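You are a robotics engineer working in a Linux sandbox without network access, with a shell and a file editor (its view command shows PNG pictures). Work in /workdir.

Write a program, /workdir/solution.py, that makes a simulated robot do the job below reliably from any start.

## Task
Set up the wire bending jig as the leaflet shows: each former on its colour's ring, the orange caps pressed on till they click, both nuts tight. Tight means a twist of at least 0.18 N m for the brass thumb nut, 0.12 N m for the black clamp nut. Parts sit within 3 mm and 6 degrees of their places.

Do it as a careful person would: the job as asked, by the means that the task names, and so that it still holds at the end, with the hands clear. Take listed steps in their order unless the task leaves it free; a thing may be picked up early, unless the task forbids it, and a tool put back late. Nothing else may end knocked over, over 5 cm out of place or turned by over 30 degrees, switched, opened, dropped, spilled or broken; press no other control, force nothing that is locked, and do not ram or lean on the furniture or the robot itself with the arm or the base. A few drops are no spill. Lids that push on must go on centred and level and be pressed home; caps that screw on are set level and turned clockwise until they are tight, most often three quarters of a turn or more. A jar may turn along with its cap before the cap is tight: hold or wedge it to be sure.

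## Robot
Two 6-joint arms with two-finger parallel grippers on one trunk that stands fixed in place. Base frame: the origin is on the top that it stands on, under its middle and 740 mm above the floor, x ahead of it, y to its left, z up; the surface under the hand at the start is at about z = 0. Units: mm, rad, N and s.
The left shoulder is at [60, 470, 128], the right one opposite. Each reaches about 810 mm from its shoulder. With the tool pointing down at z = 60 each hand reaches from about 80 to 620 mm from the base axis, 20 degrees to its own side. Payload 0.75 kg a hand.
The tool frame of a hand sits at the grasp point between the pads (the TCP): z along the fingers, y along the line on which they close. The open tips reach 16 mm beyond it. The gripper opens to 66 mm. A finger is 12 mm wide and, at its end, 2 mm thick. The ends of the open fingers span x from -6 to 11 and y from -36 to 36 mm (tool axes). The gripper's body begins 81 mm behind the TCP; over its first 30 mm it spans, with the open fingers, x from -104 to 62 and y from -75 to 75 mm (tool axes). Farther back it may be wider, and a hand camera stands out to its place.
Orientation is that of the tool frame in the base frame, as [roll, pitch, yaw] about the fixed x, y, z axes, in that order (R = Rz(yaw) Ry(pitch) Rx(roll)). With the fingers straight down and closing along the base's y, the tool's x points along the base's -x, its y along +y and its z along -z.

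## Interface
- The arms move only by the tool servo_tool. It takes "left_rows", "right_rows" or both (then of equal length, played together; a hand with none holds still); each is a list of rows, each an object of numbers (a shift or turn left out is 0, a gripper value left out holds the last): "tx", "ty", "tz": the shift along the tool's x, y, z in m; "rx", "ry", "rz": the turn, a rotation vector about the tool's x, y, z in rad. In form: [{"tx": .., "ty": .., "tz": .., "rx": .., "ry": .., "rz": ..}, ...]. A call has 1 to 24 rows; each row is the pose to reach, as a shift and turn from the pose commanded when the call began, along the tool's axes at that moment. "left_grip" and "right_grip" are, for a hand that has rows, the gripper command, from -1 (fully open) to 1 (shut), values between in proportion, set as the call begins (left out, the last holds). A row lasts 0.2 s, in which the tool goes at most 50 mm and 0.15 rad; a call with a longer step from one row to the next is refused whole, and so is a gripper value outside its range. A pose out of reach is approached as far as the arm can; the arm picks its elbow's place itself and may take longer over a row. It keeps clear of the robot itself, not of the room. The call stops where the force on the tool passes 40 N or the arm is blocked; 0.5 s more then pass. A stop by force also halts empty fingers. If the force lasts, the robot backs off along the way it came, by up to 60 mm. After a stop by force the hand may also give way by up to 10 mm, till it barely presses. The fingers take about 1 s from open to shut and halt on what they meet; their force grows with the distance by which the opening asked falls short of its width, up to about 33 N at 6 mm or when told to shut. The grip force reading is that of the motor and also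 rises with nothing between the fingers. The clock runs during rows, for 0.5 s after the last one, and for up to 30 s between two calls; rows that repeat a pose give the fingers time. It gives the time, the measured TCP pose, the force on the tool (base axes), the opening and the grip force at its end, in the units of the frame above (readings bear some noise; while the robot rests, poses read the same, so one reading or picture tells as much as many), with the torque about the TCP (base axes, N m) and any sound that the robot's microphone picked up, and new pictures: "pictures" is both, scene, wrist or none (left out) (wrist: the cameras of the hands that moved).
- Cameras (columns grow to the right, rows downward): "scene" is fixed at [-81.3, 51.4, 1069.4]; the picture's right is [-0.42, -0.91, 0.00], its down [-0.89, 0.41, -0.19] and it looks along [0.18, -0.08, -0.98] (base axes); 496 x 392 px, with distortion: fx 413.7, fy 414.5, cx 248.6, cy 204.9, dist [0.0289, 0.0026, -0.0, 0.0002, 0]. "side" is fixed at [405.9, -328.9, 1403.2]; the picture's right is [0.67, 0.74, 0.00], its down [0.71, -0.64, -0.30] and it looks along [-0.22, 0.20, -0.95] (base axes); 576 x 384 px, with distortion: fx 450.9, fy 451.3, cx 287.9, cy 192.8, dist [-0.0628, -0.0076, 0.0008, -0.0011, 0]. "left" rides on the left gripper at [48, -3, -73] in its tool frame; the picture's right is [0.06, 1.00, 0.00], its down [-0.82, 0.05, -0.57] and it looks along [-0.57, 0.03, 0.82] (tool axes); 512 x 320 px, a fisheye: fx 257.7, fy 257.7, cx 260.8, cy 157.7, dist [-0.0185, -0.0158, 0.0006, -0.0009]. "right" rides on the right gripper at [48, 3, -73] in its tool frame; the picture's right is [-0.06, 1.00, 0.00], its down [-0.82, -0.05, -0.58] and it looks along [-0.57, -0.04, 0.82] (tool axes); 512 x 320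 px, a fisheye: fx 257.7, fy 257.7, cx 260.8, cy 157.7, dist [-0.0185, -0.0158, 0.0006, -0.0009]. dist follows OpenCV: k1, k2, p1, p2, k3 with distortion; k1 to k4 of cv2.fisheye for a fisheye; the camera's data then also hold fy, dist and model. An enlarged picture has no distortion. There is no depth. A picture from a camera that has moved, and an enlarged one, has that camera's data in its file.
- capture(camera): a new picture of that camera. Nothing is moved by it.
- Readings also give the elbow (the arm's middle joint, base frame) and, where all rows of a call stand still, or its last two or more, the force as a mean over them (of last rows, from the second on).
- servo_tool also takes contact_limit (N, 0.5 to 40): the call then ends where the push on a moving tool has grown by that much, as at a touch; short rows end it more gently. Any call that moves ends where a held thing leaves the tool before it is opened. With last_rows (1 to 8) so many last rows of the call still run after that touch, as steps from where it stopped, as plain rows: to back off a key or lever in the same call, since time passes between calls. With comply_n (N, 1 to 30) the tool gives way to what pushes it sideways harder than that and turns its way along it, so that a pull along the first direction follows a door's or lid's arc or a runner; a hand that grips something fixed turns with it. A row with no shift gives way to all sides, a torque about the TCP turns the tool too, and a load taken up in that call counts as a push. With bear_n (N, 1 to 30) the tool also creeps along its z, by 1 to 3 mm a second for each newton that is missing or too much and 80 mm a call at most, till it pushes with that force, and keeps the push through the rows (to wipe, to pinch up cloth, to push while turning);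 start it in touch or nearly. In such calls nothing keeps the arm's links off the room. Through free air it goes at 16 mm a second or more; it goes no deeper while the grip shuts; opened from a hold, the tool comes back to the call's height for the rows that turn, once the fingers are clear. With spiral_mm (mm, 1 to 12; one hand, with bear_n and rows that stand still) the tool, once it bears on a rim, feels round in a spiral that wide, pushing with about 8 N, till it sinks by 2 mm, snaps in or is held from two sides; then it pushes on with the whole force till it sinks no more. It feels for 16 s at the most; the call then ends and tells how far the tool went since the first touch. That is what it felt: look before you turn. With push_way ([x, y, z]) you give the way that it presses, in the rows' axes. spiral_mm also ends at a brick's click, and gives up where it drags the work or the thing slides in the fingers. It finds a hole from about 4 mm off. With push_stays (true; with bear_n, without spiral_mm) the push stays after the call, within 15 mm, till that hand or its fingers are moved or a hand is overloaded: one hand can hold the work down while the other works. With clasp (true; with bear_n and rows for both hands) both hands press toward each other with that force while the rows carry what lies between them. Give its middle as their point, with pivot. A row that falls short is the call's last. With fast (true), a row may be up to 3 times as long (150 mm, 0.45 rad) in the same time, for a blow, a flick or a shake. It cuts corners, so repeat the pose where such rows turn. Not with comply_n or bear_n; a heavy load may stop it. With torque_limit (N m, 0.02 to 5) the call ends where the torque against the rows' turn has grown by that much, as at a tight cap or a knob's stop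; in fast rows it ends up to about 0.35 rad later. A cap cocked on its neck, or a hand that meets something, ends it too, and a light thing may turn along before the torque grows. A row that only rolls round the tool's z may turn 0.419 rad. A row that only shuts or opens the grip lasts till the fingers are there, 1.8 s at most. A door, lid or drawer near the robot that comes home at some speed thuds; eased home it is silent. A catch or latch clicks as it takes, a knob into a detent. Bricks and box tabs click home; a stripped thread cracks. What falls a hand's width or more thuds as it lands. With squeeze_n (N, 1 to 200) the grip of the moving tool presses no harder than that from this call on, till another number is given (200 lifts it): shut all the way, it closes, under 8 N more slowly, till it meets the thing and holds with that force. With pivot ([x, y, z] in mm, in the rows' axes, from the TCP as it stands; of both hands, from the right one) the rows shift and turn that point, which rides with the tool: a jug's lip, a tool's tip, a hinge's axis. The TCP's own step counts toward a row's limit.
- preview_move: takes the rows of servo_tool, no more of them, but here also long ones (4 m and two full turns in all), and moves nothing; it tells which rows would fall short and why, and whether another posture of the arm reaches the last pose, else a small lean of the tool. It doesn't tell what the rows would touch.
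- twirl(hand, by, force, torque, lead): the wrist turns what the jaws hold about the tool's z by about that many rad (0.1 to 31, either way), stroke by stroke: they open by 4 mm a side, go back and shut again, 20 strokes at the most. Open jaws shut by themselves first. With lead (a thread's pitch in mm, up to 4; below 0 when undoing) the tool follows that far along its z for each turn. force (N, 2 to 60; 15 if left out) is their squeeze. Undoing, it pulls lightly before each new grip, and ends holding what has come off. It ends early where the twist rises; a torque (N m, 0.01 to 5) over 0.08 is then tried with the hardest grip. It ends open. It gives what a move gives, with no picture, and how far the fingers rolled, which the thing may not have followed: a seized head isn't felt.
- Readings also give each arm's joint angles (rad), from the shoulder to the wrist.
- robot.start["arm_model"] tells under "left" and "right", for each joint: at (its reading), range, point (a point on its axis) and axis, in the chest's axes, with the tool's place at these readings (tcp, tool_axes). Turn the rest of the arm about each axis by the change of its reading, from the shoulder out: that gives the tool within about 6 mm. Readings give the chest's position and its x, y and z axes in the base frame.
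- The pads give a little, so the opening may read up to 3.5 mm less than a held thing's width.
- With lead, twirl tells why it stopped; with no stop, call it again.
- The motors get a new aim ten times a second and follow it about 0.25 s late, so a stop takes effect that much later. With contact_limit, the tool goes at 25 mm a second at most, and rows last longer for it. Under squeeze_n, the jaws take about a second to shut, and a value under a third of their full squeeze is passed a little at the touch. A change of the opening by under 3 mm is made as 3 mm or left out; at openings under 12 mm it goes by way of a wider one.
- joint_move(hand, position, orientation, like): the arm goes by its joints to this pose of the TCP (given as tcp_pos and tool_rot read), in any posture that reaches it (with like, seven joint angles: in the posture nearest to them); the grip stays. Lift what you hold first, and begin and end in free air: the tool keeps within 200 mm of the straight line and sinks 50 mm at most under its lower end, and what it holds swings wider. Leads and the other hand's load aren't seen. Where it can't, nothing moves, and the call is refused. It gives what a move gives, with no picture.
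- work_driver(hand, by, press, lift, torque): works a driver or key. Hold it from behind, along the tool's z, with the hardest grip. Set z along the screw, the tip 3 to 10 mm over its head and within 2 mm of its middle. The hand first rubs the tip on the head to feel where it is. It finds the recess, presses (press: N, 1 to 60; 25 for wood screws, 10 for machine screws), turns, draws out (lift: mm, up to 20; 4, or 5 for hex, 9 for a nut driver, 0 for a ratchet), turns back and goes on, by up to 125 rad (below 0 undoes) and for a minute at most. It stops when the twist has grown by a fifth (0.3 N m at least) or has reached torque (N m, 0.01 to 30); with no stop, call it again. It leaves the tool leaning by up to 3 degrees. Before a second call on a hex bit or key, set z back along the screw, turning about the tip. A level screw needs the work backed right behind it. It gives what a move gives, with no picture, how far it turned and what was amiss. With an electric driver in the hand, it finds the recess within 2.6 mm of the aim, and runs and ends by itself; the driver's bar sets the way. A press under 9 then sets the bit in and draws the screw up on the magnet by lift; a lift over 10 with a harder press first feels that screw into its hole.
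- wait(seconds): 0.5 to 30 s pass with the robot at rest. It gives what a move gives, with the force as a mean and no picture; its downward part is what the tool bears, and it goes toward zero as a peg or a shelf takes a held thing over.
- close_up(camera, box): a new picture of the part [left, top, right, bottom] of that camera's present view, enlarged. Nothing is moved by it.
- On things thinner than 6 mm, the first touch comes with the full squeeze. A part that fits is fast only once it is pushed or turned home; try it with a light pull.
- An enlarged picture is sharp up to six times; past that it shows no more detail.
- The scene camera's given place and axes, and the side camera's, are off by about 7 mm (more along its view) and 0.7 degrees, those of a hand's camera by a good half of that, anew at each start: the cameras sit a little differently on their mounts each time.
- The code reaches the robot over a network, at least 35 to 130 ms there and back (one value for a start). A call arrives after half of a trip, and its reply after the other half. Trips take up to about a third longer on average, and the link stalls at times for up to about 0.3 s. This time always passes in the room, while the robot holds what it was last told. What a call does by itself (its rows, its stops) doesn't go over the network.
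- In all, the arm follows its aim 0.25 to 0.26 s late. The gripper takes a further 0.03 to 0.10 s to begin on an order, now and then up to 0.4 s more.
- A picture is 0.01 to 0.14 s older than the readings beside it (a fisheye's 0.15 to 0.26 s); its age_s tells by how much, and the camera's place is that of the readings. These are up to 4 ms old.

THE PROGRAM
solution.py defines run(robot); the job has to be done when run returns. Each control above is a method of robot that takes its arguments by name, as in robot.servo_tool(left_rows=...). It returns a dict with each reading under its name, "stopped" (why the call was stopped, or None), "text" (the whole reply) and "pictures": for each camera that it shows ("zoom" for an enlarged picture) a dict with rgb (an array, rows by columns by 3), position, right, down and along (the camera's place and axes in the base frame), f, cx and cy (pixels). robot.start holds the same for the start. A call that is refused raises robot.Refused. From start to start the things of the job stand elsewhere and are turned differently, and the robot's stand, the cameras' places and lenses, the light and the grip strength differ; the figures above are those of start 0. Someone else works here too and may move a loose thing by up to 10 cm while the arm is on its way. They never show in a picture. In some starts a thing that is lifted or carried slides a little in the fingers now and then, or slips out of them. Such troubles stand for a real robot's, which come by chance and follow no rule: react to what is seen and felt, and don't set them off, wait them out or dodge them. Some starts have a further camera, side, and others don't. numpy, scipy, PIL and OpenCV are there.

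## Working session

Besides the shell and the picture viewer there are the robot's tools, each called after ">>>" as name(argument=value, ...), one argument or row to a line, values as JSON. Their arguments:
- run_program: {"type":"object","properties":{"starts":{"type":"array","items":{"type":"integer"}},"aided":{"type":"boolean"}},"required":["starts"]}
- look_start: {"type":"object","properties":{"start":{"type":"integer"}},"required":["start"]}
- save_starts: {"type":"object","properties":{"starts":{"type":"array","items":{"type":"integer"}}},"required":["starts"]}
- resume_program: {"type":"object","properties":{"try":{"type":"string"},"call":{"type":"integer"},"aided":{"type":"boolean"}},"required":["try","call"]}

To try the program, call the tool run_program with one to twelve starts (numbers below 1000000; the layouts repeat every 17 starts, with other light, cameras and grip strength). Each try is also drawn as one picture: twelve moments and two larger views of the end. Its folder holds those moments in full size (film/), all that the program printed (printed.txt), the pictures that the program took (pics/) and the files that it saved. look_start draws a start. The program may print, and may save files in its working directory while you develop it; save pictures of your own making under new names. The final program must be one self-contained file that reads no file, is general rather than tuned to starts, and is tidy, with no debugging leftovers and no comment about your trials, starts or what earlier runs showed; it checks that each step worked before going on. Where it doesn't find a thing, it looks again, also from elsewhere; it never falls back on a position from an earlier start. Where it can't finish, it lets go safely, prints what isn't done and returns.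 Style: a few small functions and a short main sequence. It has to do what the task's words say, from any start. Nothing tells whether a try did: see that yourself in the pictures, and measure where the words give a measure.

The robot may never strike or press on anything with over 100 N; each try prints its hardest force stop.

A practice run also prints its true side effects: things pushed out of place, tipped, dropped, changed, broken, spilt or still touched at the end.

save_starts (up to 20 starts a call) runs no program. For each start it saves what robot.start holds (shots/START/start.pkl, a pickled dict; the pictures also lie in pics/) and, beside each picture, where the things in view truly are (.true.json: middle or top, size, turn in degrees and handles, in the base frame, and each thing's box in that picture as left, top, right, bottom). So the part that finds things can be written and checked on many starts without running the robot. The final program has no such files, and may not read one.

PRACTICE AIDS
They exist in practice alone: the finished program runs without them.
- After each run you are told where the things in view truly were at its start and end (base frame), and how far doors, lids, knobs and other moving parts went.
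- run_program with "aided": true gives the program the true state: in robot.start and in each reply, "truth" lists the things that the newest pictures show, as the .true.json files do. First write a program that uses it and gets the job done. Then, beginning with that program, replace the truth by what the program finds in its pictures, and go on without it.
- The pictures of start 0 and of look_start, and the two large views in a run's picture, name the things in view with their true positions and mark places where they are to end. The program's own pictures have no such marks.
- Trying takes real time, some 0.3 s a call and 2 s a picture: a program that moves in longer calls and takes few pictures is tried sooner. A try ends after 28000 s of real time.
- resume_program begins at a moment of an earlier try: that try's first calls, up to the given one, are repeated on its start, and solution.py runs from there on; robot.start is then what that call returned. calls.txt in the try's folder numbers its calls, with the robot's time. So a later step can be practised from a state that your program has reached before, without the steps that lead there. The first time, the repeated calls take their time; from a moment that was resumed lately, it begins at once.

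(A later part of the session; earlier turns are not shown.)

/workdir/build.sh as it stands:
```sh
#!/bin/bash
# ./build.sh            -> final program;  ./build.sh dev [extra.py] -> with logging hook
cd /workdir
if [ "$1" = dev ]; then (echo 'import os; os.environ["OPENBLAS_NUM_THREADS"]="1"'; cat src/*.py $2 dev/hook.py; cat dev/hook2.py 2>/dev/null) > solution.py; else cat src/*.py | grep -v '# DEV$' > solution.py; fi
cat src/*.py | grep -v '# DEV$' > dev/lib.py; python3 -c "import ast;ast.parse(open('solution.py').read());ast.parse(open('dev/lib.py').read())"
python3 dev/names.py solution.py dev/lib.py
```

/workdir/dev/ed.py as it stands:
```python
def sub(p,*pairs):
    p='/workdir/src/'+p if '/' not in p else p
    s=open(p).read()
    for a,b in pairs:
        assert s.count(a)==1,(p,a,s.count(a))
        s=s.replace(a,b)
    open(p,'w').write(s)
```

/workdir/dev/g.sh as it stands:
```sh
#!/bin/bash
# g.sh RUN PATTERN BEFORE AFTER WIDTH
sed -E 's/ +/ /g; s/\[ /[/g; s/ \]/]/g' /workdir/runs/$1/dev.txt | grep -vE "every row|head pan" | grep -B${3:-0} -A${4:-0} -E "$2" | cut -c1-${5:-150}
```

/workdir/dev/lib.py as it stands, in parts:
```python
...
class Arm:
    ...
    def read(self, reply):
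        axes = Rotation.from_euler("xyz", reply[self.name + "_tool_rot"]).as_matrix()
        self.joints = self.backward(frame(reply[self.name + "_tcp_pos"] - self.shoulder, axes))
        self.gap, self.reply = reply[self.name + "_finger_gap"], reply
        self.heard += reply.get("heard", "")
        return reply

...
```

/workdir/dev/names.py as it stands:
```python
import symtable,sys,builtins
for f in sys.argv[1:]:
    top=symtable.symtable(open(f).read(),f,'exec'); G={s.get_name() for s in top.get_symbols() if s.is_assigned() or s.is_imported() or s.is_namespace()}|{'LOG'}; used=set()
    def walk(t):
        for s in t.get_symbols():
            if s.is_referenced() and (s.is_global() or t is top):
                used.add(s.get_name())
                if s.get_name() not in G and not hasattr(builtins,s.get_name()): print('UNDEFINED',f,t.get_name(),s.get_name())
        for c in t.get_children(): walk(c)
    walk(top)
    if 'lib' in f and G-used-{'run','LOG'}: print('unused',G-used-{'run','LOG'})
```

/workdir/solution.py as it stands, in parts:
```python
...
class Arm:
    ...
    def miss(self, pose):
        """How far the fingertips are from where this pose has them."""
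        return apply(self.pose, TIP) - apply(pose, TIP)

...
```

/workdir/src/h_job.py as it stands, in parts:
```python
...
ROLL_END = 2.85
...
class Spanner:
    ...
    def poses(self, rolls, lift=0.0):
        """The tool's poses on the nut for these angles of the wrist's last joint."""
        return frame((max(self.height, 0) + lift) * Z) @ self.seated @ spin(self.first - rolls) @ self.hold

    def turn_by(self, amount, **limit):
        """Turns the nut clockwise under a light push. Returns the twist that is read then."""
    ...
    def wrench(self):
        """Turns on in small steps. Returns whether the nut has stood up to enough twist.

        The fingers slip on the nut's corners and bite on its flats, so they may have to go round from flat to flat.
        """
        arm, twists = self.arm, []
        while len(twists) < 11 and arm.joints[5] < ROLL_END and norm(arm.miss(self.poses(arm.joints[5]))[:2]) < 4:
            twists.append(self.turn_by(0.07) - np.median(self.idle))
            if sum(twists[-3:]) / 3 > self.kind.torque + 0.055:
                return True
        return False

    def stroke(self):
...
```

>>> run_program(
  starts=[114,42,13,4,113,120,121,123],
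  aided=true,
)

```text
start 114: the program ran to its end; ended at 1680 s after 814 calls; force stops 0; side effects: none; picture: runs/030_start114/film.png
truly, at the start (base frame, mm): wire jig plate middle [330.0, -5.0, 35.0], turned -90.0 degrees; gold wire spool middle [470.0, 397.0, 23.0], turned -36.0 degrees; brown brake disc middle [420.0, 297.0, 15.0], turned -90.0 degrees; steel roller middle [397.0, 398.0, 17.0], turned -143.0 degrees; steel roller middle [421.0, 220.0, 17.0], turned 9.0 degrees; steel roller middle [362.0, 245.0, 17.0], turned -90.0 degrees; red former middle [259.0, -430.0, 10.0], turned 137.0 degrees; yellow former middle [361.0, -434.0, 10.0], turned 108.0 degrees; green former middle [412.0, -271.0, 20.0], turned 0.0 degrees; blue former middle [358.0, -250.0, 20.0], turned -90.0 degrees; purple former middle [470.0, -261.0, 10.0], turned -37.0 degrees; slotted wire guide middle [310.0, -280.0, 26.0], turned 0.0 degrees; brass thumb nut middle [471.0, 195.0, 8.0], turned -152.0 degrees; orange axle cap middle [311.0, 429.0, 8.0], turned 148.0 degrees; orange axle cap middle [478.0, 320.0, 8.0], turned 52.0 degrees; orange axle cap middle [260.0, 423.0, 8.0], turned -180.0 degrees
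truly, at the end (base frame, mm): wire jig plate middle [330.0, -5.0, 35.0], turned -90.0 degrees; gold wire spool middle [358.0, 125.0, 31.0], turned 28.0 degrees; brown brake disc middle [358.0, 125.0, 51.0], turned 30.0 degrees; steel roller middle [314.0, 29.0, 23.0], turned -52.0 degrees; steel roller middle [354.0, 4.0, 23.0], turned 178.0 degrees; steel roller middle [354.0, 53.0, 23.0], turned 49.0 degrees; red former middle [366.0, -67.0, 26.0], turned 43.0 degrees; yellow former middle [292.0, -87.0, 26.0], turned -1.0 degrees; green former middle [376.0, -131.0, 26.0], turned -98.0 degrees; blue former middle [328.0, -150.0, 26.0], turned -30.0 degrees; purple former middle [285.0, -33.0, 26.0], turned -66.0 degrees; slotted wire guide middle [290.0, 93.0, 32.0], turned -90.0 degrees; brass thumb nut middle [358.0, 125.0, 63.0], turned -90.0 degrees; orange axle cap middle [314.0, 29.0, 38.0], turned -80.0 degrees; orange axle cap middle [354.0, 53.0, 38.0], turned 100.0 degrees; orange axle cap middle [354.0, 3.0, 38.0], turned -64.0 degrees
The jig is set up.
real 1485 cpu 128 pics 178

start 42: the program ran to its end; ended at 1846 s after 894 calls; force stops 0; side effects: none; picture: runs/030_start42/film.png
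truly, at the start (base frame, mm): wire jig plate middle [230.0, -5.0, 35.0], turned -90.0 degrees; gold wire spool middle [318.0, 363.0, 25.0], turned -90.0 degrees; brown brake disc middle [320.0, 297.0, 15.0], turned -90.0 degrees; steel roller middle [198.0, 421.0, 7.0], turned 161.0 degrees; steel roller middle [262.0, 385.0, 17.0], turned 6.0 degrees; steel roller middle [366.0, 200.0, 13.0], turned -19.0 degrees; red former middle [365.0, -194.0, 17.0], turned 64.0 degrees; yellow former middle [214.0, -427.0, 10.0], turned -5.0 degrees; green former middle [378.0, -397.0, 15.0], turned -50.0 degrees; blue former middle [316.0, -294.0, 20.0], turned -126.0 degrees; purple former middle [302.0, -391.0, 20.0], turned 53.0 degrees; slotted wire guide middle [397.0, -314.0, 7.0], turned -45.0 degrees; brass thumb nut middle [320.0, 237.0, 18.0], turned -90.0 degrees; orange axle cap middle [210.0, 365.0, 18.0], turned -90.0 degrees; orange axle cap middle [259.0, 426.0, 8.0], turned 47.0 degrees; orange axle cap middle [210.0, 245.0, 18.0], turned -90.0 degrees
truly, at the end (base frame, mm): wire jig plate middle [230.0, -5.0, 35.0], turned -90.0 degrees; gold wire spool middle [258.0, 125.0, 31.0], turned -91.0 degrees; brown brake disc middle [258.0, 125.0, 51.0], turned -82.0 degrees; steel roller middle [255.0, 3.0, 23.0], turned -83.0 degrees; steel roller middle [214.0, 29.0, 23.0], turned 8.0 degrees; steel roller middle [254.0, 53.0, 23.0], turned -158.0 degrees; red former middle [266.0, -67.0, 26.0], turned -108.0 degrees; yellow former middle [192.0, -87.0, 26.0], turned -98.0 degrees; green former middle [277.0, -131.0, 26.0], turned -50.0 degrees; blue former middle [228.0, -151.0, 26.0], turned -94.0 degrees; purple former middle [184.0, -33.0, 26.0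], turned 99.0 degrees; slotted wire guide middle [190.0, 93.0, 32.0], turned -90.0 degrees; brass thumb nut middle [258.0, 125.0, 63.0], turned -122.0 degrees; orange axle cap middle [254.0, 53.0, 38.0], turned 130.0 degrees; orange axle cap middle [214.0, 29.0, 38.0], turned -22.0 degrees; orange axle cap middle [254.0, 3.0, 38.0], turned 140.0 degrees
The jig is set up.
real 1696 cpu 175 pics 196

start 13: the program ran to its end; ended at 1686 s after 804 calls; force stops 0; side effects: none; picture: runs/030_start13/film.png
truly, at the start (base frame, mm): wire jig plate middle [280.0, -105.0, 35.0], turned -90.0 degrees; gold wire spool middle [426.0, 309.0, 21.0], turned 158.0 degrees; brown brake disc middle [418.0, 195.0, 12.0], turned 163.0 degrees; steel roller middle [333.0, 289.0, 17.0], turned -24.0 degrees; steel roller middle [390.0, 248.0, 17.0], turned -166.0 degrees; steel roller middle [312.0, 145.0, 17.0], turned -90.0 degrees; red former middle [430.0, -298.0, 10.0], turned 138.0 degrees; yellow former middle [366.0, -460.0, 20.0], turned -178.0 degrees; green former middle [421.0, -486.0, 16.0], turned -75.0 degrees; blue former middle [423.0, -426.0, 15.0], turned -100.0 degrees; purple former middle [359.0, -410.0, 20.0], turned 179.0 degrees; slotted wire guide middle [305.0, -533.0, 16.0], turned 122.0 degrees; brass thumb nut middle [269.0, 327.0, 8.0], turned 89.0 degrees; orange axle cap middle [212.0, 300.0, 8.0], turned -108.0 degrees; orange axle cap middle [375.0, 123.0, 18.0], turned -84.0 degrees; orange axle cap middle [435.0, 116.0, 8.0], turned -63.0 degrees
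truly, at the end (base frame, mm): wire jig plate middle [280.0, -105.0, 35.0], turned -90.0 degrees; gold wire spool middle [308.0, 26.0, 31.0], turned -25.0 degrees; brown brake disc middle [308.0, 26.0, 51.0], turned 153.0 degrees; steel roller middle [304.0, -47.0, 23.0], turned -162.0 degrees; steel roller middle [304.0, -97.0, 23.0], turned 66.0 degrees; steel roller middle [264.0, -71.0, 23.0], turned 152.0 degrees; red former middle [316.0, -167.0, 26.0], turned 150.0 degrees; yellow former middle [242.0, -187.0, 26.0], turned -122.0 degrees; green former middle [326.0, -231.0, 26.0], turned -58.0 degrees; blue former middle [278.0, -251.0, 26.0], turned -66.0 degrees; purple former middle [234.0, -133.0, 26.0], turned -151.0 degrees; slotted wire guide middle [240.0, -7.0, 32.0], turned 90.0 degrees; brass thumb nut middle [308.0, 25.0, 63.0], turned 17.0 degrees; orange axle cap middle [264.0, -71.0, 38.0], turned -27.0 degrees; orange axle cap middle [304.0, -47.0, 38.0], turned -41.0 degrees; orange axle cap middle [304.0, -97.0, 38.0], turned 94.0 degrees
The jig is set up.
real 1510 cpu 105 pics 162

start 4: the program ran to its end; ended at 1990 s after 932 calls; force stops 0; side effects: none; picture: runs/030_start4/film.png
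truly, at the start (base frame, mm): wire jig plate middle [280.0, -5.0, 35.0], turned -90.0 degrees; gold wire spool middle [398.0, 422.0, 21.0], turned 74.0 degrees; brown brake disc middle [370.0, 297.0, 15.0], turned -90.0 degrees; steel roller middle [214.0, 411.0, 7.0], turned -97.0 degrees; steel roller middle [313.0, 381.0, 17.0], turned 91.0 degrees; steel roller middle [312.0, 245.0, 17.0], turned -90.0 degrees; red former middle [428.0, -284.0, 16.0], turned -5.0 degrees; yellow former middle [372.0, -323.0, 20.0], turned -90.0 degrees; green former middle [418.0, -392.0, 17.0], turned 127.0 degrees; blue former middle [308.0, -250.0, 20.0], turned -90.0 degrees; purple former middle [367.0, -431.0, 10.0], turned 114.0 degrees; slotted wire guide middle [372.0, -180.0, 7.0], turned 82.0 degrees; brass thumb nut middle [370.0, 237.0, 18.0], turned -90.0 degrees; orange axle cap middle [217.0, 371.0, 8.0], turned -113.0 degrees; orange axle cap middle [260.0, 305.0, 18.0], turned -90.0 degrees; orange axle cap middle [434.0, 304.0, 8.0], turned -67.0 degrees
truly, at the end (base frame, mm): wire jig plate middle [280.0, -5.0, 35.0], turned -90.0 degrees; gold wire spool middle [308.0, 125.0, 31.0], turned -37.0 degrees; brown brake disc middle [308.0, 126.0, 51.0], turned -63.0 degrees; steel roller middle [304.0, 3.0, 23.0], turned 23.0 degrees; steel roller middle [264.0, 28.0, 23.0], turned 127.0 degrees; steel roller middle [304.0, 53.0, 23.0], turned -9.0 degrees; red former middle [316.0, -67.0, 26.0], turned -31.0 degrees; yellow former middle [242.0, -88.0, 26.0], turned -81.0 degrees; green former middle [326.0, -131.0, 26.0], turned 89.0 degrees; blue former middle [278.0, -152.0, 26.0], turned -83.0 degrees; purple former middle [235.0, -33.0, 26.0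], turned -164.0 degrees; slotted wire guide middle [240.0, 93.0, 32.0], turned -90.0 degrees; brass thumb nut middle [308.0, 125.0, 63.0], turned -137.0 degrees; orange axle cap middle [264.0, 29.0, 38.0], turned -30.0 degrees; orange axle cap middle [304.0, 53.0, 38.0], turned -23.0 degrees; orange axle cap middle [304.0, 3.0, 38.0], turned 88.0 degrees
Trying the steel roller again: the left arm was stopped in row 6 (left hand): the held thing left the tool; the commanded pose is now the measured one.
Trying the orange axle cap again: it was not seen in the fingers.
Trying the orange axle cap again: it has swung round in the fingers.
The jig is set up.
real 1751 cpu 227 pics 209

start 113: the program ran to its end; ended at 1845 s after 864 calls; force stops 0; side effects: none; picture: runs/030_start113/film.png
truly, at the start (base frame, mm): wire jig plate middle [230.0, -5.0, 35.0], turned -90.0 degrees; gold wire spool middle [265.0, 396.0, 25.0], turned -13.0 degrees; brown brake disc middle [320.0, 297.0, 15.0], turned -90.0 degrees; steel roller middle [378.0, 390.0, 7.0], turned -81.0 degrees; steel roller middle [370.0, 251.0, 12.0], turned 62.0 degrees; steel roller middle [349.0, 192.0, 7.0], turned -146.0 degrees; red former middle [320.0, -253.0, 20.0], turned -90.0 degrees; yellow former middle [270.0, -436.0, 10.0], turned -70.0 degrees; green former middle [378.0, -396.0, 10.0], turned -122.0 degrees; blue former middle [373.0, -291.0, 10.0], turned 28.0 degrees; purple former middle [345.0, -197.0, 10.0], turned 32.0 degrees; slotted wire guide middle [181.0, -447.0, 7.0], turned 0.0 degrees; brass thumb nut middle [371.0, 303.0, 10.0], turned -14.0 degrees; orange axle cap middle [210.0, 365.0, 18.0], turned -90.0 degrees; orange axle cap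 middle [164.0, 402.0, 9.0], turned -101.0 degrees; orange axle cap middle [210.0, 245.0, 18.0], turned -90.0 degrees
truly, at the end (base frame, mm): wire jig plate middle [230.0, -5.0, 35.0], turned -90.0 degrees; gold wire spool middle [258.0, 125.0, 31.0], turned -66.0 degrees; brown brake disc middle [257.0, 126.0, 51.0], turned -136.0 degrees; steel roller middle [254.0, 3.0, 23.0], turned -50.0 degrees; steel roller middle [254.0, 53.0, 23.0], turned -78.0 degrees; steel roller middle [214.0, 29.0, 23.0], turned -49.0 degrees; red former middle [266.0, -67.0, 26.0], turned -156.0 degrees; yellow former middle [192.0, -87.0, 26.0], turned -81.0 degrees; green former middle [276.0, -130.0, 26.0], turned -47.0 degrees; blue former middle [228.0, -150.0, 26.0], turned -72.0 degrees; purple former middle [184.0, -33.0, 26.0], turned -27.0 degrees; slotted wire guide middle [190.0, 93.0, 32.0], turned -90.0 degrees; brass thumb nut middle [258.0, 125.0, 63.0], turned 36.0 degrees; orange axle cap middle [254.0, 53.0, 38.0], turned -94.0 degrees; orange axle cap middle [214.0, 29.0, 38.0], turned 135.0 degrees; orange axle cap middle [254.0, 3.0, 38.0], turned 26.0 degrees
The jig is set up.
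real 1660 cpu 193 pics 191

start 120: the program ran to its end; ended at 1772 s after 847 calls; force stops 0; side effects: none; picture: runs/030_start120/film.png
truly, at the start (base frame, mm): wire jig plate middle [230.0, -55.0, 35.0], turned -90.0 degrees; gold wire spool middle [318.0, 313.0, 25.0], turned -90.0 degrees; brown brake disc middle [320.0, 247.0, 15.0], turned -90.0 degrees; steel roller middle [263.0, 376.0, 7.0], turned 81.0 degrees; steel roller middle [170.0, 321.0, 12.0], turned 4.0 degrees; steel roller middle [262.0, 195.0, 17.0], turned -90.0 degrees; red former middle [360.0, -303.0, 17.0], turned -91.0 degrees; yellow former middle [316.0, -366.0, 20.0], turned -87.0 degrees; green former middle [337.0, -468.0, 16.0], turned -144.0 degrees; blue former middle [247.0, -297.0, 20.0], turned -87.0 degrees; purple former middle [379.0, -429.0, 10.0], turned -176.0 degrees; slotted wire guide middle [237.0, -485.0, 16.0], turned -16.0 degrees; brass thumb nut middle [320.0, 187.0, 18.0], turned -90.0 degrees; orange axle cap middle [331.0, 372.0, 8.0], turned 53.0 degrees; orange axle cap middle [376.0, 202.0, 9.0], turned -85.0 degrees; orange axle cap middle [219.0, 333.0, 18.0], turned -50.0 degrees
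truly, at the end (base frame, mm): wire jig plate middle [230.0, -55.0, 35.0], turned -90.0 degrees; gold wire spool middle [258.0, 74.0, 31.0], turned -61.0 degrees; brown brake disc middle [258.0, 74.0, 51.0], turned -63.0 degrees; steel roller middle [213.0, -21.0, 23.0], turned -173.0 degrees; steel roller middle [254.0, -47.0, 23.0], turned 122.0 degrees; steel roller middle [254.0, 3.0, 23.0], turned -144.0 degrees; red former middle [266.0, -117.0, 26.0], turned 115.0 degrees; yellow former middle [192.0, -136.0, 26.0], turned -49.0 degrees; green former middle [276.0, -181.0, 26.0], turned -51.0 degrees; blue former middle [228.0, -201.0, 26.0], turned -78.0 degrees; purple former middle [184.0, -83.0, 26.0], turned -126.0 degrees; slotted wire guide middle [190.0, 43.0, 32.0], turned -90.0 degrees; brass thumb nut middle [258.0, 75.0, 63.0], turned -113.0 degrees; orange axle cap middle [214.0, -21.0, 38.0], turned 174.0 degrees; orange axle cap middle [254.0, 3.0, 38.0], turned 131.0 degrees; orange axle cap middle [254.0, -47.0, 38.0], turned 131.0 degrees
Trying the steel roller again: the left arm was stopped in row 7 (left hand): the held thing left the tool; the commanded pose is now the measured one.
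The jig is set up.
real 1607 cpu 140 pics 184

start 121: the program ran to its end; ended at 1565 s after 775 calls; force stops 0; side effects: none; picture: runs/030_start121/film.png
truly, at the start (base frame, mm): wire jig plate middle [330.0, -5.0, 35.0], turned -90.0 degrees; gold wire spool middle [479.0, 426.0, 15.0], turned 92.0 degrees; brown brake disc middle [275.0, 426.0, 5.0], turned -88.0 degrees; steel roller middle [321.0, 427.0, 7.0], turned 64.0 degrees; steel roller middle [424.0, 360.0, 17.0], turned -62.0 degrees; steel roller middle [456.0, 237.0, 17.0], turned -174.0 degrees; red former middle [420.0, -253.0, 20.0], turned -90.0 degrees; yellow former middle [422.0, -323.0, 20.0], turned -90.0 degrees; green former middle [448.0, -402.0, 20.0], turned -161.0 degrees; blue former middle [365.0, -411.0, 20.0], turned 1.0 degrees; purple former middle [487.0, -357.0, 9.0], turned 94.0 degrees; slotted wire guide middle [310.0, -280.0, 26.0], turned 0.0 degrees; brass thumb nut middle [481.0, 301.0, 8.0], turned 25.0 degrees; orange axle cap middle [411.0, 416.0, 8.0], turned 47.0 degrees; orange axle cap middle [417.0, 242.0, 18.0], turned 163.0 degrees; orange axle cap middle [371.0, 423.0, 8.0], turned -25.0 degrees
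truly, at the end (base frame, mm): wire jig plate middle [330.0, -5.0, 35.0], turned -90.0 degrees; gold wire spool middle [358.0, 125.0, 31.0], turned 55.0 degrees; brown brake disc middle [358.0, 125.0, 51.0], turned -6.0 degrees; steel roller middle [354.0, 3.0, 23.0], turned 53.0 degrees; steel roller middle [314.0, 29.0, 23.0], turned 36.0 degrees; steel roller middle [354.0, 53.0, 23.0], turned -176.0 degrees; red former middle [366.0, -67.0, 26.0], turned 167.0 degrees; yellow former middle [292.0, -86.0, 26.0], turned -136.0 degrees; green former middle [376.0, -131.0, 26.0], turned 144.0 degrees; blue former middle [328.0, -151.0, 26.0], turned 53.0 degrees; purple former middle [284.0, -33.0, 26.0], turned 36.0 degrees; slotted wire guide middle [290.0, 93.0, 32.0], turned -90.0 degrees; brass thumb nut middle [358.0, 125.0, 63.0], turned -148.0 degrees; orange axle cap middle [314.0, 29.0, 38.0], turned 176.0 degrees; orange axle cap middle [354.0, 53.0, 38.0], turned -60.0 degrees; orange axle cap middle [354.0, 3.0, 38.0], turned 105.0 degrees
The jig is set up.
real 1370 cpu 90 pics 157

start 123: the program ran to its end; ended at 2053 s after 924 calls; force stops 0; side effects: none; picture: runs/030_start123/film.png
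truly, at the start (base frame, mm): wire jig plate middle [280.0, -5.0, 35.0], turned -90.0 degrees; gold wire spool middle [398.0, 423.0, 21.0], turned 74.0 degrees; brown brake disc middle [370.0, 297.0, 15.0], turned -90.0 degrees; steel roller middle [214.0, 411.0, 7.0], turned -97.0 degrees; steel roller middle [313.0, 381.0, 17.0], turned 91.0 degrees; steel roller middle [312.0, 245.0, 17.0], turned -90.0 degrees; red former middle [428.0, -284.0, 16.0], turned -5.0 degrees; yellow former middle [372.0, -323.0, 20.0], turned -90.0 degrees; green former middle [418.0, -392.0, 17.0], turned 127.0 degrees; blue former middle [308.0, -250.0, 20.0], turned -90.0 degrees; purple former middle [367.0, -431.0, 10.0], turned 114.0 degrees; slotted wire guide middle [372.0, -180.0, 7.0], turned 82.0 degrees; brass thumb nut middle [370.0, 237.0, 18.0], turned -90.0 degrees; orange axle cap middle [217.0, 371.0, 8.0], turned -113.0 degrees; orange axle cap middle [260.0, 305.0, 18.0], turned -90.0 degrees; orange axle cap middle [434.0, 304.0, 8.0], turned -67.0 degrees
truly, at the end (base frame, mm): wire jig plate middle [280.0, -5.0, 35.0], turned -90.0 degrees; gold wire spool middle [308.0, 125.0, 31.0], turned -39.0 degrees; brown brake disc middle [308.0, 125.0, 51.0], turned -149.0 degrees; steel roller middle [304.0, 4.0, 23.0], turned -7.0 degrees; steel roller middle [304.0, 53.0, 23.0], turned -29.0 degrees; steel roller middle [264.0, 30.0, 23.0], turned 141.0 degrees; red former middle [315.0, -67.0, 26.0], turned -36.0 degrees; yellow former middle [242.0, -87.0, 26.0], turned -67.0 degrees; green former middle [326.0, -131.0, 26.0], turned -49.0 degrees; blue former middle [278.0, -151.0, 26.0], turned -85.0 degrees; purple former middle [234.0, -32.0,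 26.0], turned 14.0 degrees; slotted wire guide middle [239.0, 93.0, 32.0], turned 90.0 degrees; brass thumb nut middle [308.0, 125.0, 63.0], turned -148.0 degrees; orange axle cap middle [264.0, 29.0, 38.0], turned 102.0 degrees; orange axle cap middle [304.0, 53.0, 38.0], turned 162.0 degrees; orange axle cap middle [304.0, 3.0, 38.0], turned -118.0 degrees
Trying the green former again: it would not go down.
The jig is set up.
real 1817 cpu 183 pics 196
```

```bash
cd /workdir/dev; cat > tw.py <<'E'
import sys,re,glob
for d in sorted(glob.glob(f'/workdir/runs/{sys.argv[1]}*')):
    L=open(d+'/dev.txt').read().split('\n'); s=''; cur=[]
    for l in L:
        m=re.search(r'roll 0.07 (\S+) (\S+) M (\S+) (\S+)',l)
        if m: cur.append([float(x) for x in m.groups()])
        if '===== brass' in l: s+=' BRASS '
        m=re.search(r'stroke (\S+) (\S+) (\S+)',l)
        if m:
            if cur: s+='[%s h%.1f idle%s M %s] '%(m[1][0],float(m[2]),m[3][1:],' '.join('%d'%(100*x[2]) for x in cur))
            cur=[]
    print(d[-3:],s)
E
python3 tw.py 030; grep -il crack ../runs/030*/dev.txt; ./g.sh 030_start123 "would not go" 34 12 130 | grep -v ">>" | grep -v sought | head -40 | cut -c1-110
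```

```text
113 [T h0.8 idle.15 M 34 27 28 20 20 15 24 24 37 39]  BRASS [T h0.5 idle.13 M 22 21 24 27 28 36 44 36] 
114 [F h1.1 idle.15 M 26 24 27 21 22 20 28 33 28 28 26] [T h1.1 idle.15 M 34 40 28]  BRASS [T h0.2 idle.1 M 21 26 25 24 35 35 34] 
120 [T h-0.1 idle.17 M 13 23 37 36 44]  BRASS [T h-0.6 idle.12 M 21 21 31 38 42] 
121 [T h0.5 idle.13 M 32 36 41]  BRASS [T h0.3 idle.12 M 21 28 28 38 45] 
123 [T h1.0 idle.16 M 30 34 35 10 34 34 35]  BRASS [F h-0.1 idle.11 M 24 25 28 30 23 28 30 23 15 39 26] [T h-0.1 idle.11 M 46 50] 
t13 [T h0.9 idle.14 M 46 38]  BRASS [T h-0.9 idle.11 M 37 37 31] 
rt4 [T h0.7 idle.13 M 30 27 34 36]  BRASS [T h-0.9 idle.11 M 36 26 32 34 43] 
t42 [T h1.7 idle.1 M 20 23 33 32]  BRASS [F h-0.2 idle.13 M 26 35 25 36 32 32 24 19 19] [F h-0.3 idle.13 M 36 32 17 39 37 27 23 27] [F h-0.4 idle.13 M 35 32 32 38 19 25 28] [T h-0.5 idle.13 M 38 43 34] 
[595 1274s #148] resight 0.44 [-0.08 -0.08 -0.22]
[595 1274s #148] ===== green former
[599 1284s #150] part green former [137.15 -387.06 16.02] 31 0.46 TRUE [138. -387. 17.] 32
[602 1292s #150] grasp right strain 1.04 lean 23.66 slant 10.0 own 229.42
[603 1292s #151] resight 0.42 [0.87 0.09 -0.02]
[605 1296s #151] gripped 29.6 30.85 [0.58 -0.82 -0.17 -0.03 0.19 0.23]
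[606 1296s #152] hold 0.22 [-0.37 0.34 -0.01]
[610 1306s #153] hold 0.2 [-0.04 0. -0.05]
[610 1306s #153] rival -0.1
[611 1306s #154] plate 0.62 [-0.87 1.92 0.46 -0.02 -0.28 0.12]
[618 1319s #154] goal [46. -126. 25.6] [0. 0. 1.] lean 9.99 strain 0.4 miss [0.26 0.18 18.79] elbow 1.47
[619 1320s #154] sink [1.27 0.61 14.92] [-2.7, -3.7, 1.6] 29.6
[620 1322s #154] sink [2.03 1.73 14.99] [-3.3, -4.2, 4.1] 29.6
[620 1322s #154] SEEK [2.03 1.73 14.99]
[623 1342s #154] sink [2.28 2.39 14.86] [0.9, 0.2, 8.5] 29.6
[623 1342s #154] SEEK [2.28 2.39 14.86]
[626 1362s #154] sink [2.45 3.18 14.88] [3.7, 4.2, 7.9] 29.6
[626 1362s #154] SEEK [2.45 3.18 14.88]
[629 1382s #154] sink [2.68 2.02 14.86] [-0.7, -1.8, 7.2] 29.6
[629 1382s #154] SEEK [2.68 2.02 14.86]
[634 1407s #154] sink [0.52 1.01 6.41] [2.2, 2.0, -1.0] 29.6
[635 1409s #154] sink [-0.34 0.15 -1.05] [1.3, -0.4, 0.7] 29.6
[637 1413s #154] SETBACK it would not go down
[641 1420s #156] part green former [30.27 -249.24 19.31] 0 0.46 TRUE [32. -249. 20.] 0
[644 1426s #156] grasp right strain 0.61 lean 0.0 slant 0.0 own 162.29
[645 1426s #157] resight 0.43 [-0.04 0.4 0.01]
[647 1430s #157] gripped 29.2 30.85 [-0.11 -0.61 0.01 0.18 -0.09 -0.08]
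[648 1430s #158] hold 0.22 [-0.15 -0.39 -0.04]
[651 1435s #159] hold 0.22 [0.03 0.03 -0.17]
[651 1435s #159] rival -0.11
[652 1435s #160] plate 0.29 [-1.05 -0.74 -1.17 0.23 0.42 0.16]
[659 1447s #160] goal [46. -126. 25.6] [0. 0. 1.] lean 0.0 strain 0.28 miss [0.88 0. 19.83] elbow 1.46
[660 1449s #160] sink [0.38 0.34 15.08] [-2.6, -1.3, -1.0] 29.2
[661 1451s #160] sink [-0.07 -0.04 10.85] [2.1, 3.3, 2.1] 29.2
[662 1453s #160] sink [-0.05 0.08 6.57] [2.5, 2.3, 1.7] 29.2
```

```bash
cd /workdir/dev; python3 - <<'E'
from ed import sub
sub('h_job.py',
('''        arm, twists = self.arm, []
        while len(twists) < 11 and arm.joints[5] < ROLL_END and norm(arm.miss(self.poses(arm.joints[5]))[:2]) < 4:
            twists.append(self.turn_by(0.07) - np.median(self.idle))
            if sum(twists[-3:]) / 3 > self.kind.torque + 0.055:
                return True
        return False
''','''        arm, twists, excess = self.arm, [], 0.0
        for _ in range(11):
            twists.append(self.turn_by(0.07) - np.median(self.idle))
            excess = max(excess, sum(twists[-3:]) / 3 - self.kind.torque)
            if excess > 0.09 or arm.joints[5] > ROLL_END or norm(arm.miss(self.poses(arm.joints[5]))[:2]) > 4:
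                break
        return excess > 0.055
'''))
E
cd ..; ./build.sh; awk 'length>120' solution.py; grep -n -E "DEV|LOG|\bD\(" solution.py; python3 -m pyflakes solution.py 2>/dev/null; wc -l solution.py; sed -n '/^class Spanner/,/^def put_aside/p' solution.py
```

```text
1589 solution.py
class Spanner:
    """An arm that turns a nut down its thread."""

    def __init__(self, arm, kind, seated, hold):
        self.arm, self.kind, self.seated, self.hold = arm, kind, seated, hold
        self.first, self.height = arm.joints_for(seated @ hold)[5], arm.miss(seated @ hold)[2]
        self.idle = [0.1]

    def poses(self, rolls, lift=0.0):
        """The tool's poses on the nut for these angles of the wrist's last joint."""
        return frame((max(self.height, 0) + lift) * Z) @ self.seated @ spin(self.first - rolls) @ self.hold

    def turn_by(self, amount, **limit):
        """Turns the nut clockwise under a light push. Returns the twist that is read then."""
        arm, start = self.arm, self.arm.joints[5]
        rolls = start + np.minimum(np.arange(0.11, amount + 0.4, 0.11), amount)
        arm.play(arm.joints_for(self.poses(rolls, -2)), **limit)
        self.height -= self.kind.pitch * (arm.joints[5] - start) / (2 * np.pi)
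        return arm.reply[arm.name + "_moment"][2]

    def wrench(self):
        """Turns on in small steps. Returns whether the nut has stood up to enough twist.

        The fingers slip on the nut's corners and bite on its flats, so they may have to go round from flat to flat.
        """
        arm, twists, excess = self.arm, [], 0.0
        for _ in range(11):
            twists.append(self.turn_by(0.07) - np.median(self.idle))
            excess = max(excess, sum(twists[-3:]) / 3 - self.kind.torque)
            if excess > 0.09 or arm.joints[5] > ROLL_END or norm(arm.miss(self.poses(arm.joints[5]))[:2]) > 4:
                break
        return excess > 0.055

    def stroke(self):
        """Turns as far as the wrist goes or the nut lets it. Returns whether the nut is fast.

        The wrist eases back between calls, since the torque limit counts from the twist at which a call begins.
        """
        arm = self.arm
        while arm.joints[5] < ROLL_END - 0.35:
            twist = self.turn_by(min(1.9, ROLL_END - 0.2 - arm.joints[5]), torque_limit=0.1)
            if arm.reply["stopped"] or twist > np.median(self.idle) + 0.15:
                return self.wrench()
            self.idle.append(twist)
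            arm.play([arm.aim - 0.025 * np.eye(6)[5]])
        return False

    def grip_anew(self):
        arm, width = self.arm, self.kind.width(self.hold)
        arm.grip(width + SPARE)
        arm.follow(arm.joints_for(self.poses(np.linspace(arm.joints[5], -ROLL_END, 12))), 14)
        arm.anchor()
        if not arm.settle(self.poses(-ROLL_END), 0.8):
            raise Setback("the fingers did not get round it")
        pinch(arm, width)

    def tighten(self):
        for _ in range(14):
            if self.stroke() and self.height < 3:
                return
            self.grip_anew()
        raise Setback("it did not get tight")


def put_aside(journey, arm, hold, origin):
```

```bash
cd /workdir && ./build.sh && wc -l solution.py && grep -n "DEV" solution.py | head; awk 'length>120' solution.py | wc -l; python -c "import ast;ast.parse(open('solution.py').read())"
```

```text
1589 solution.py
0
```

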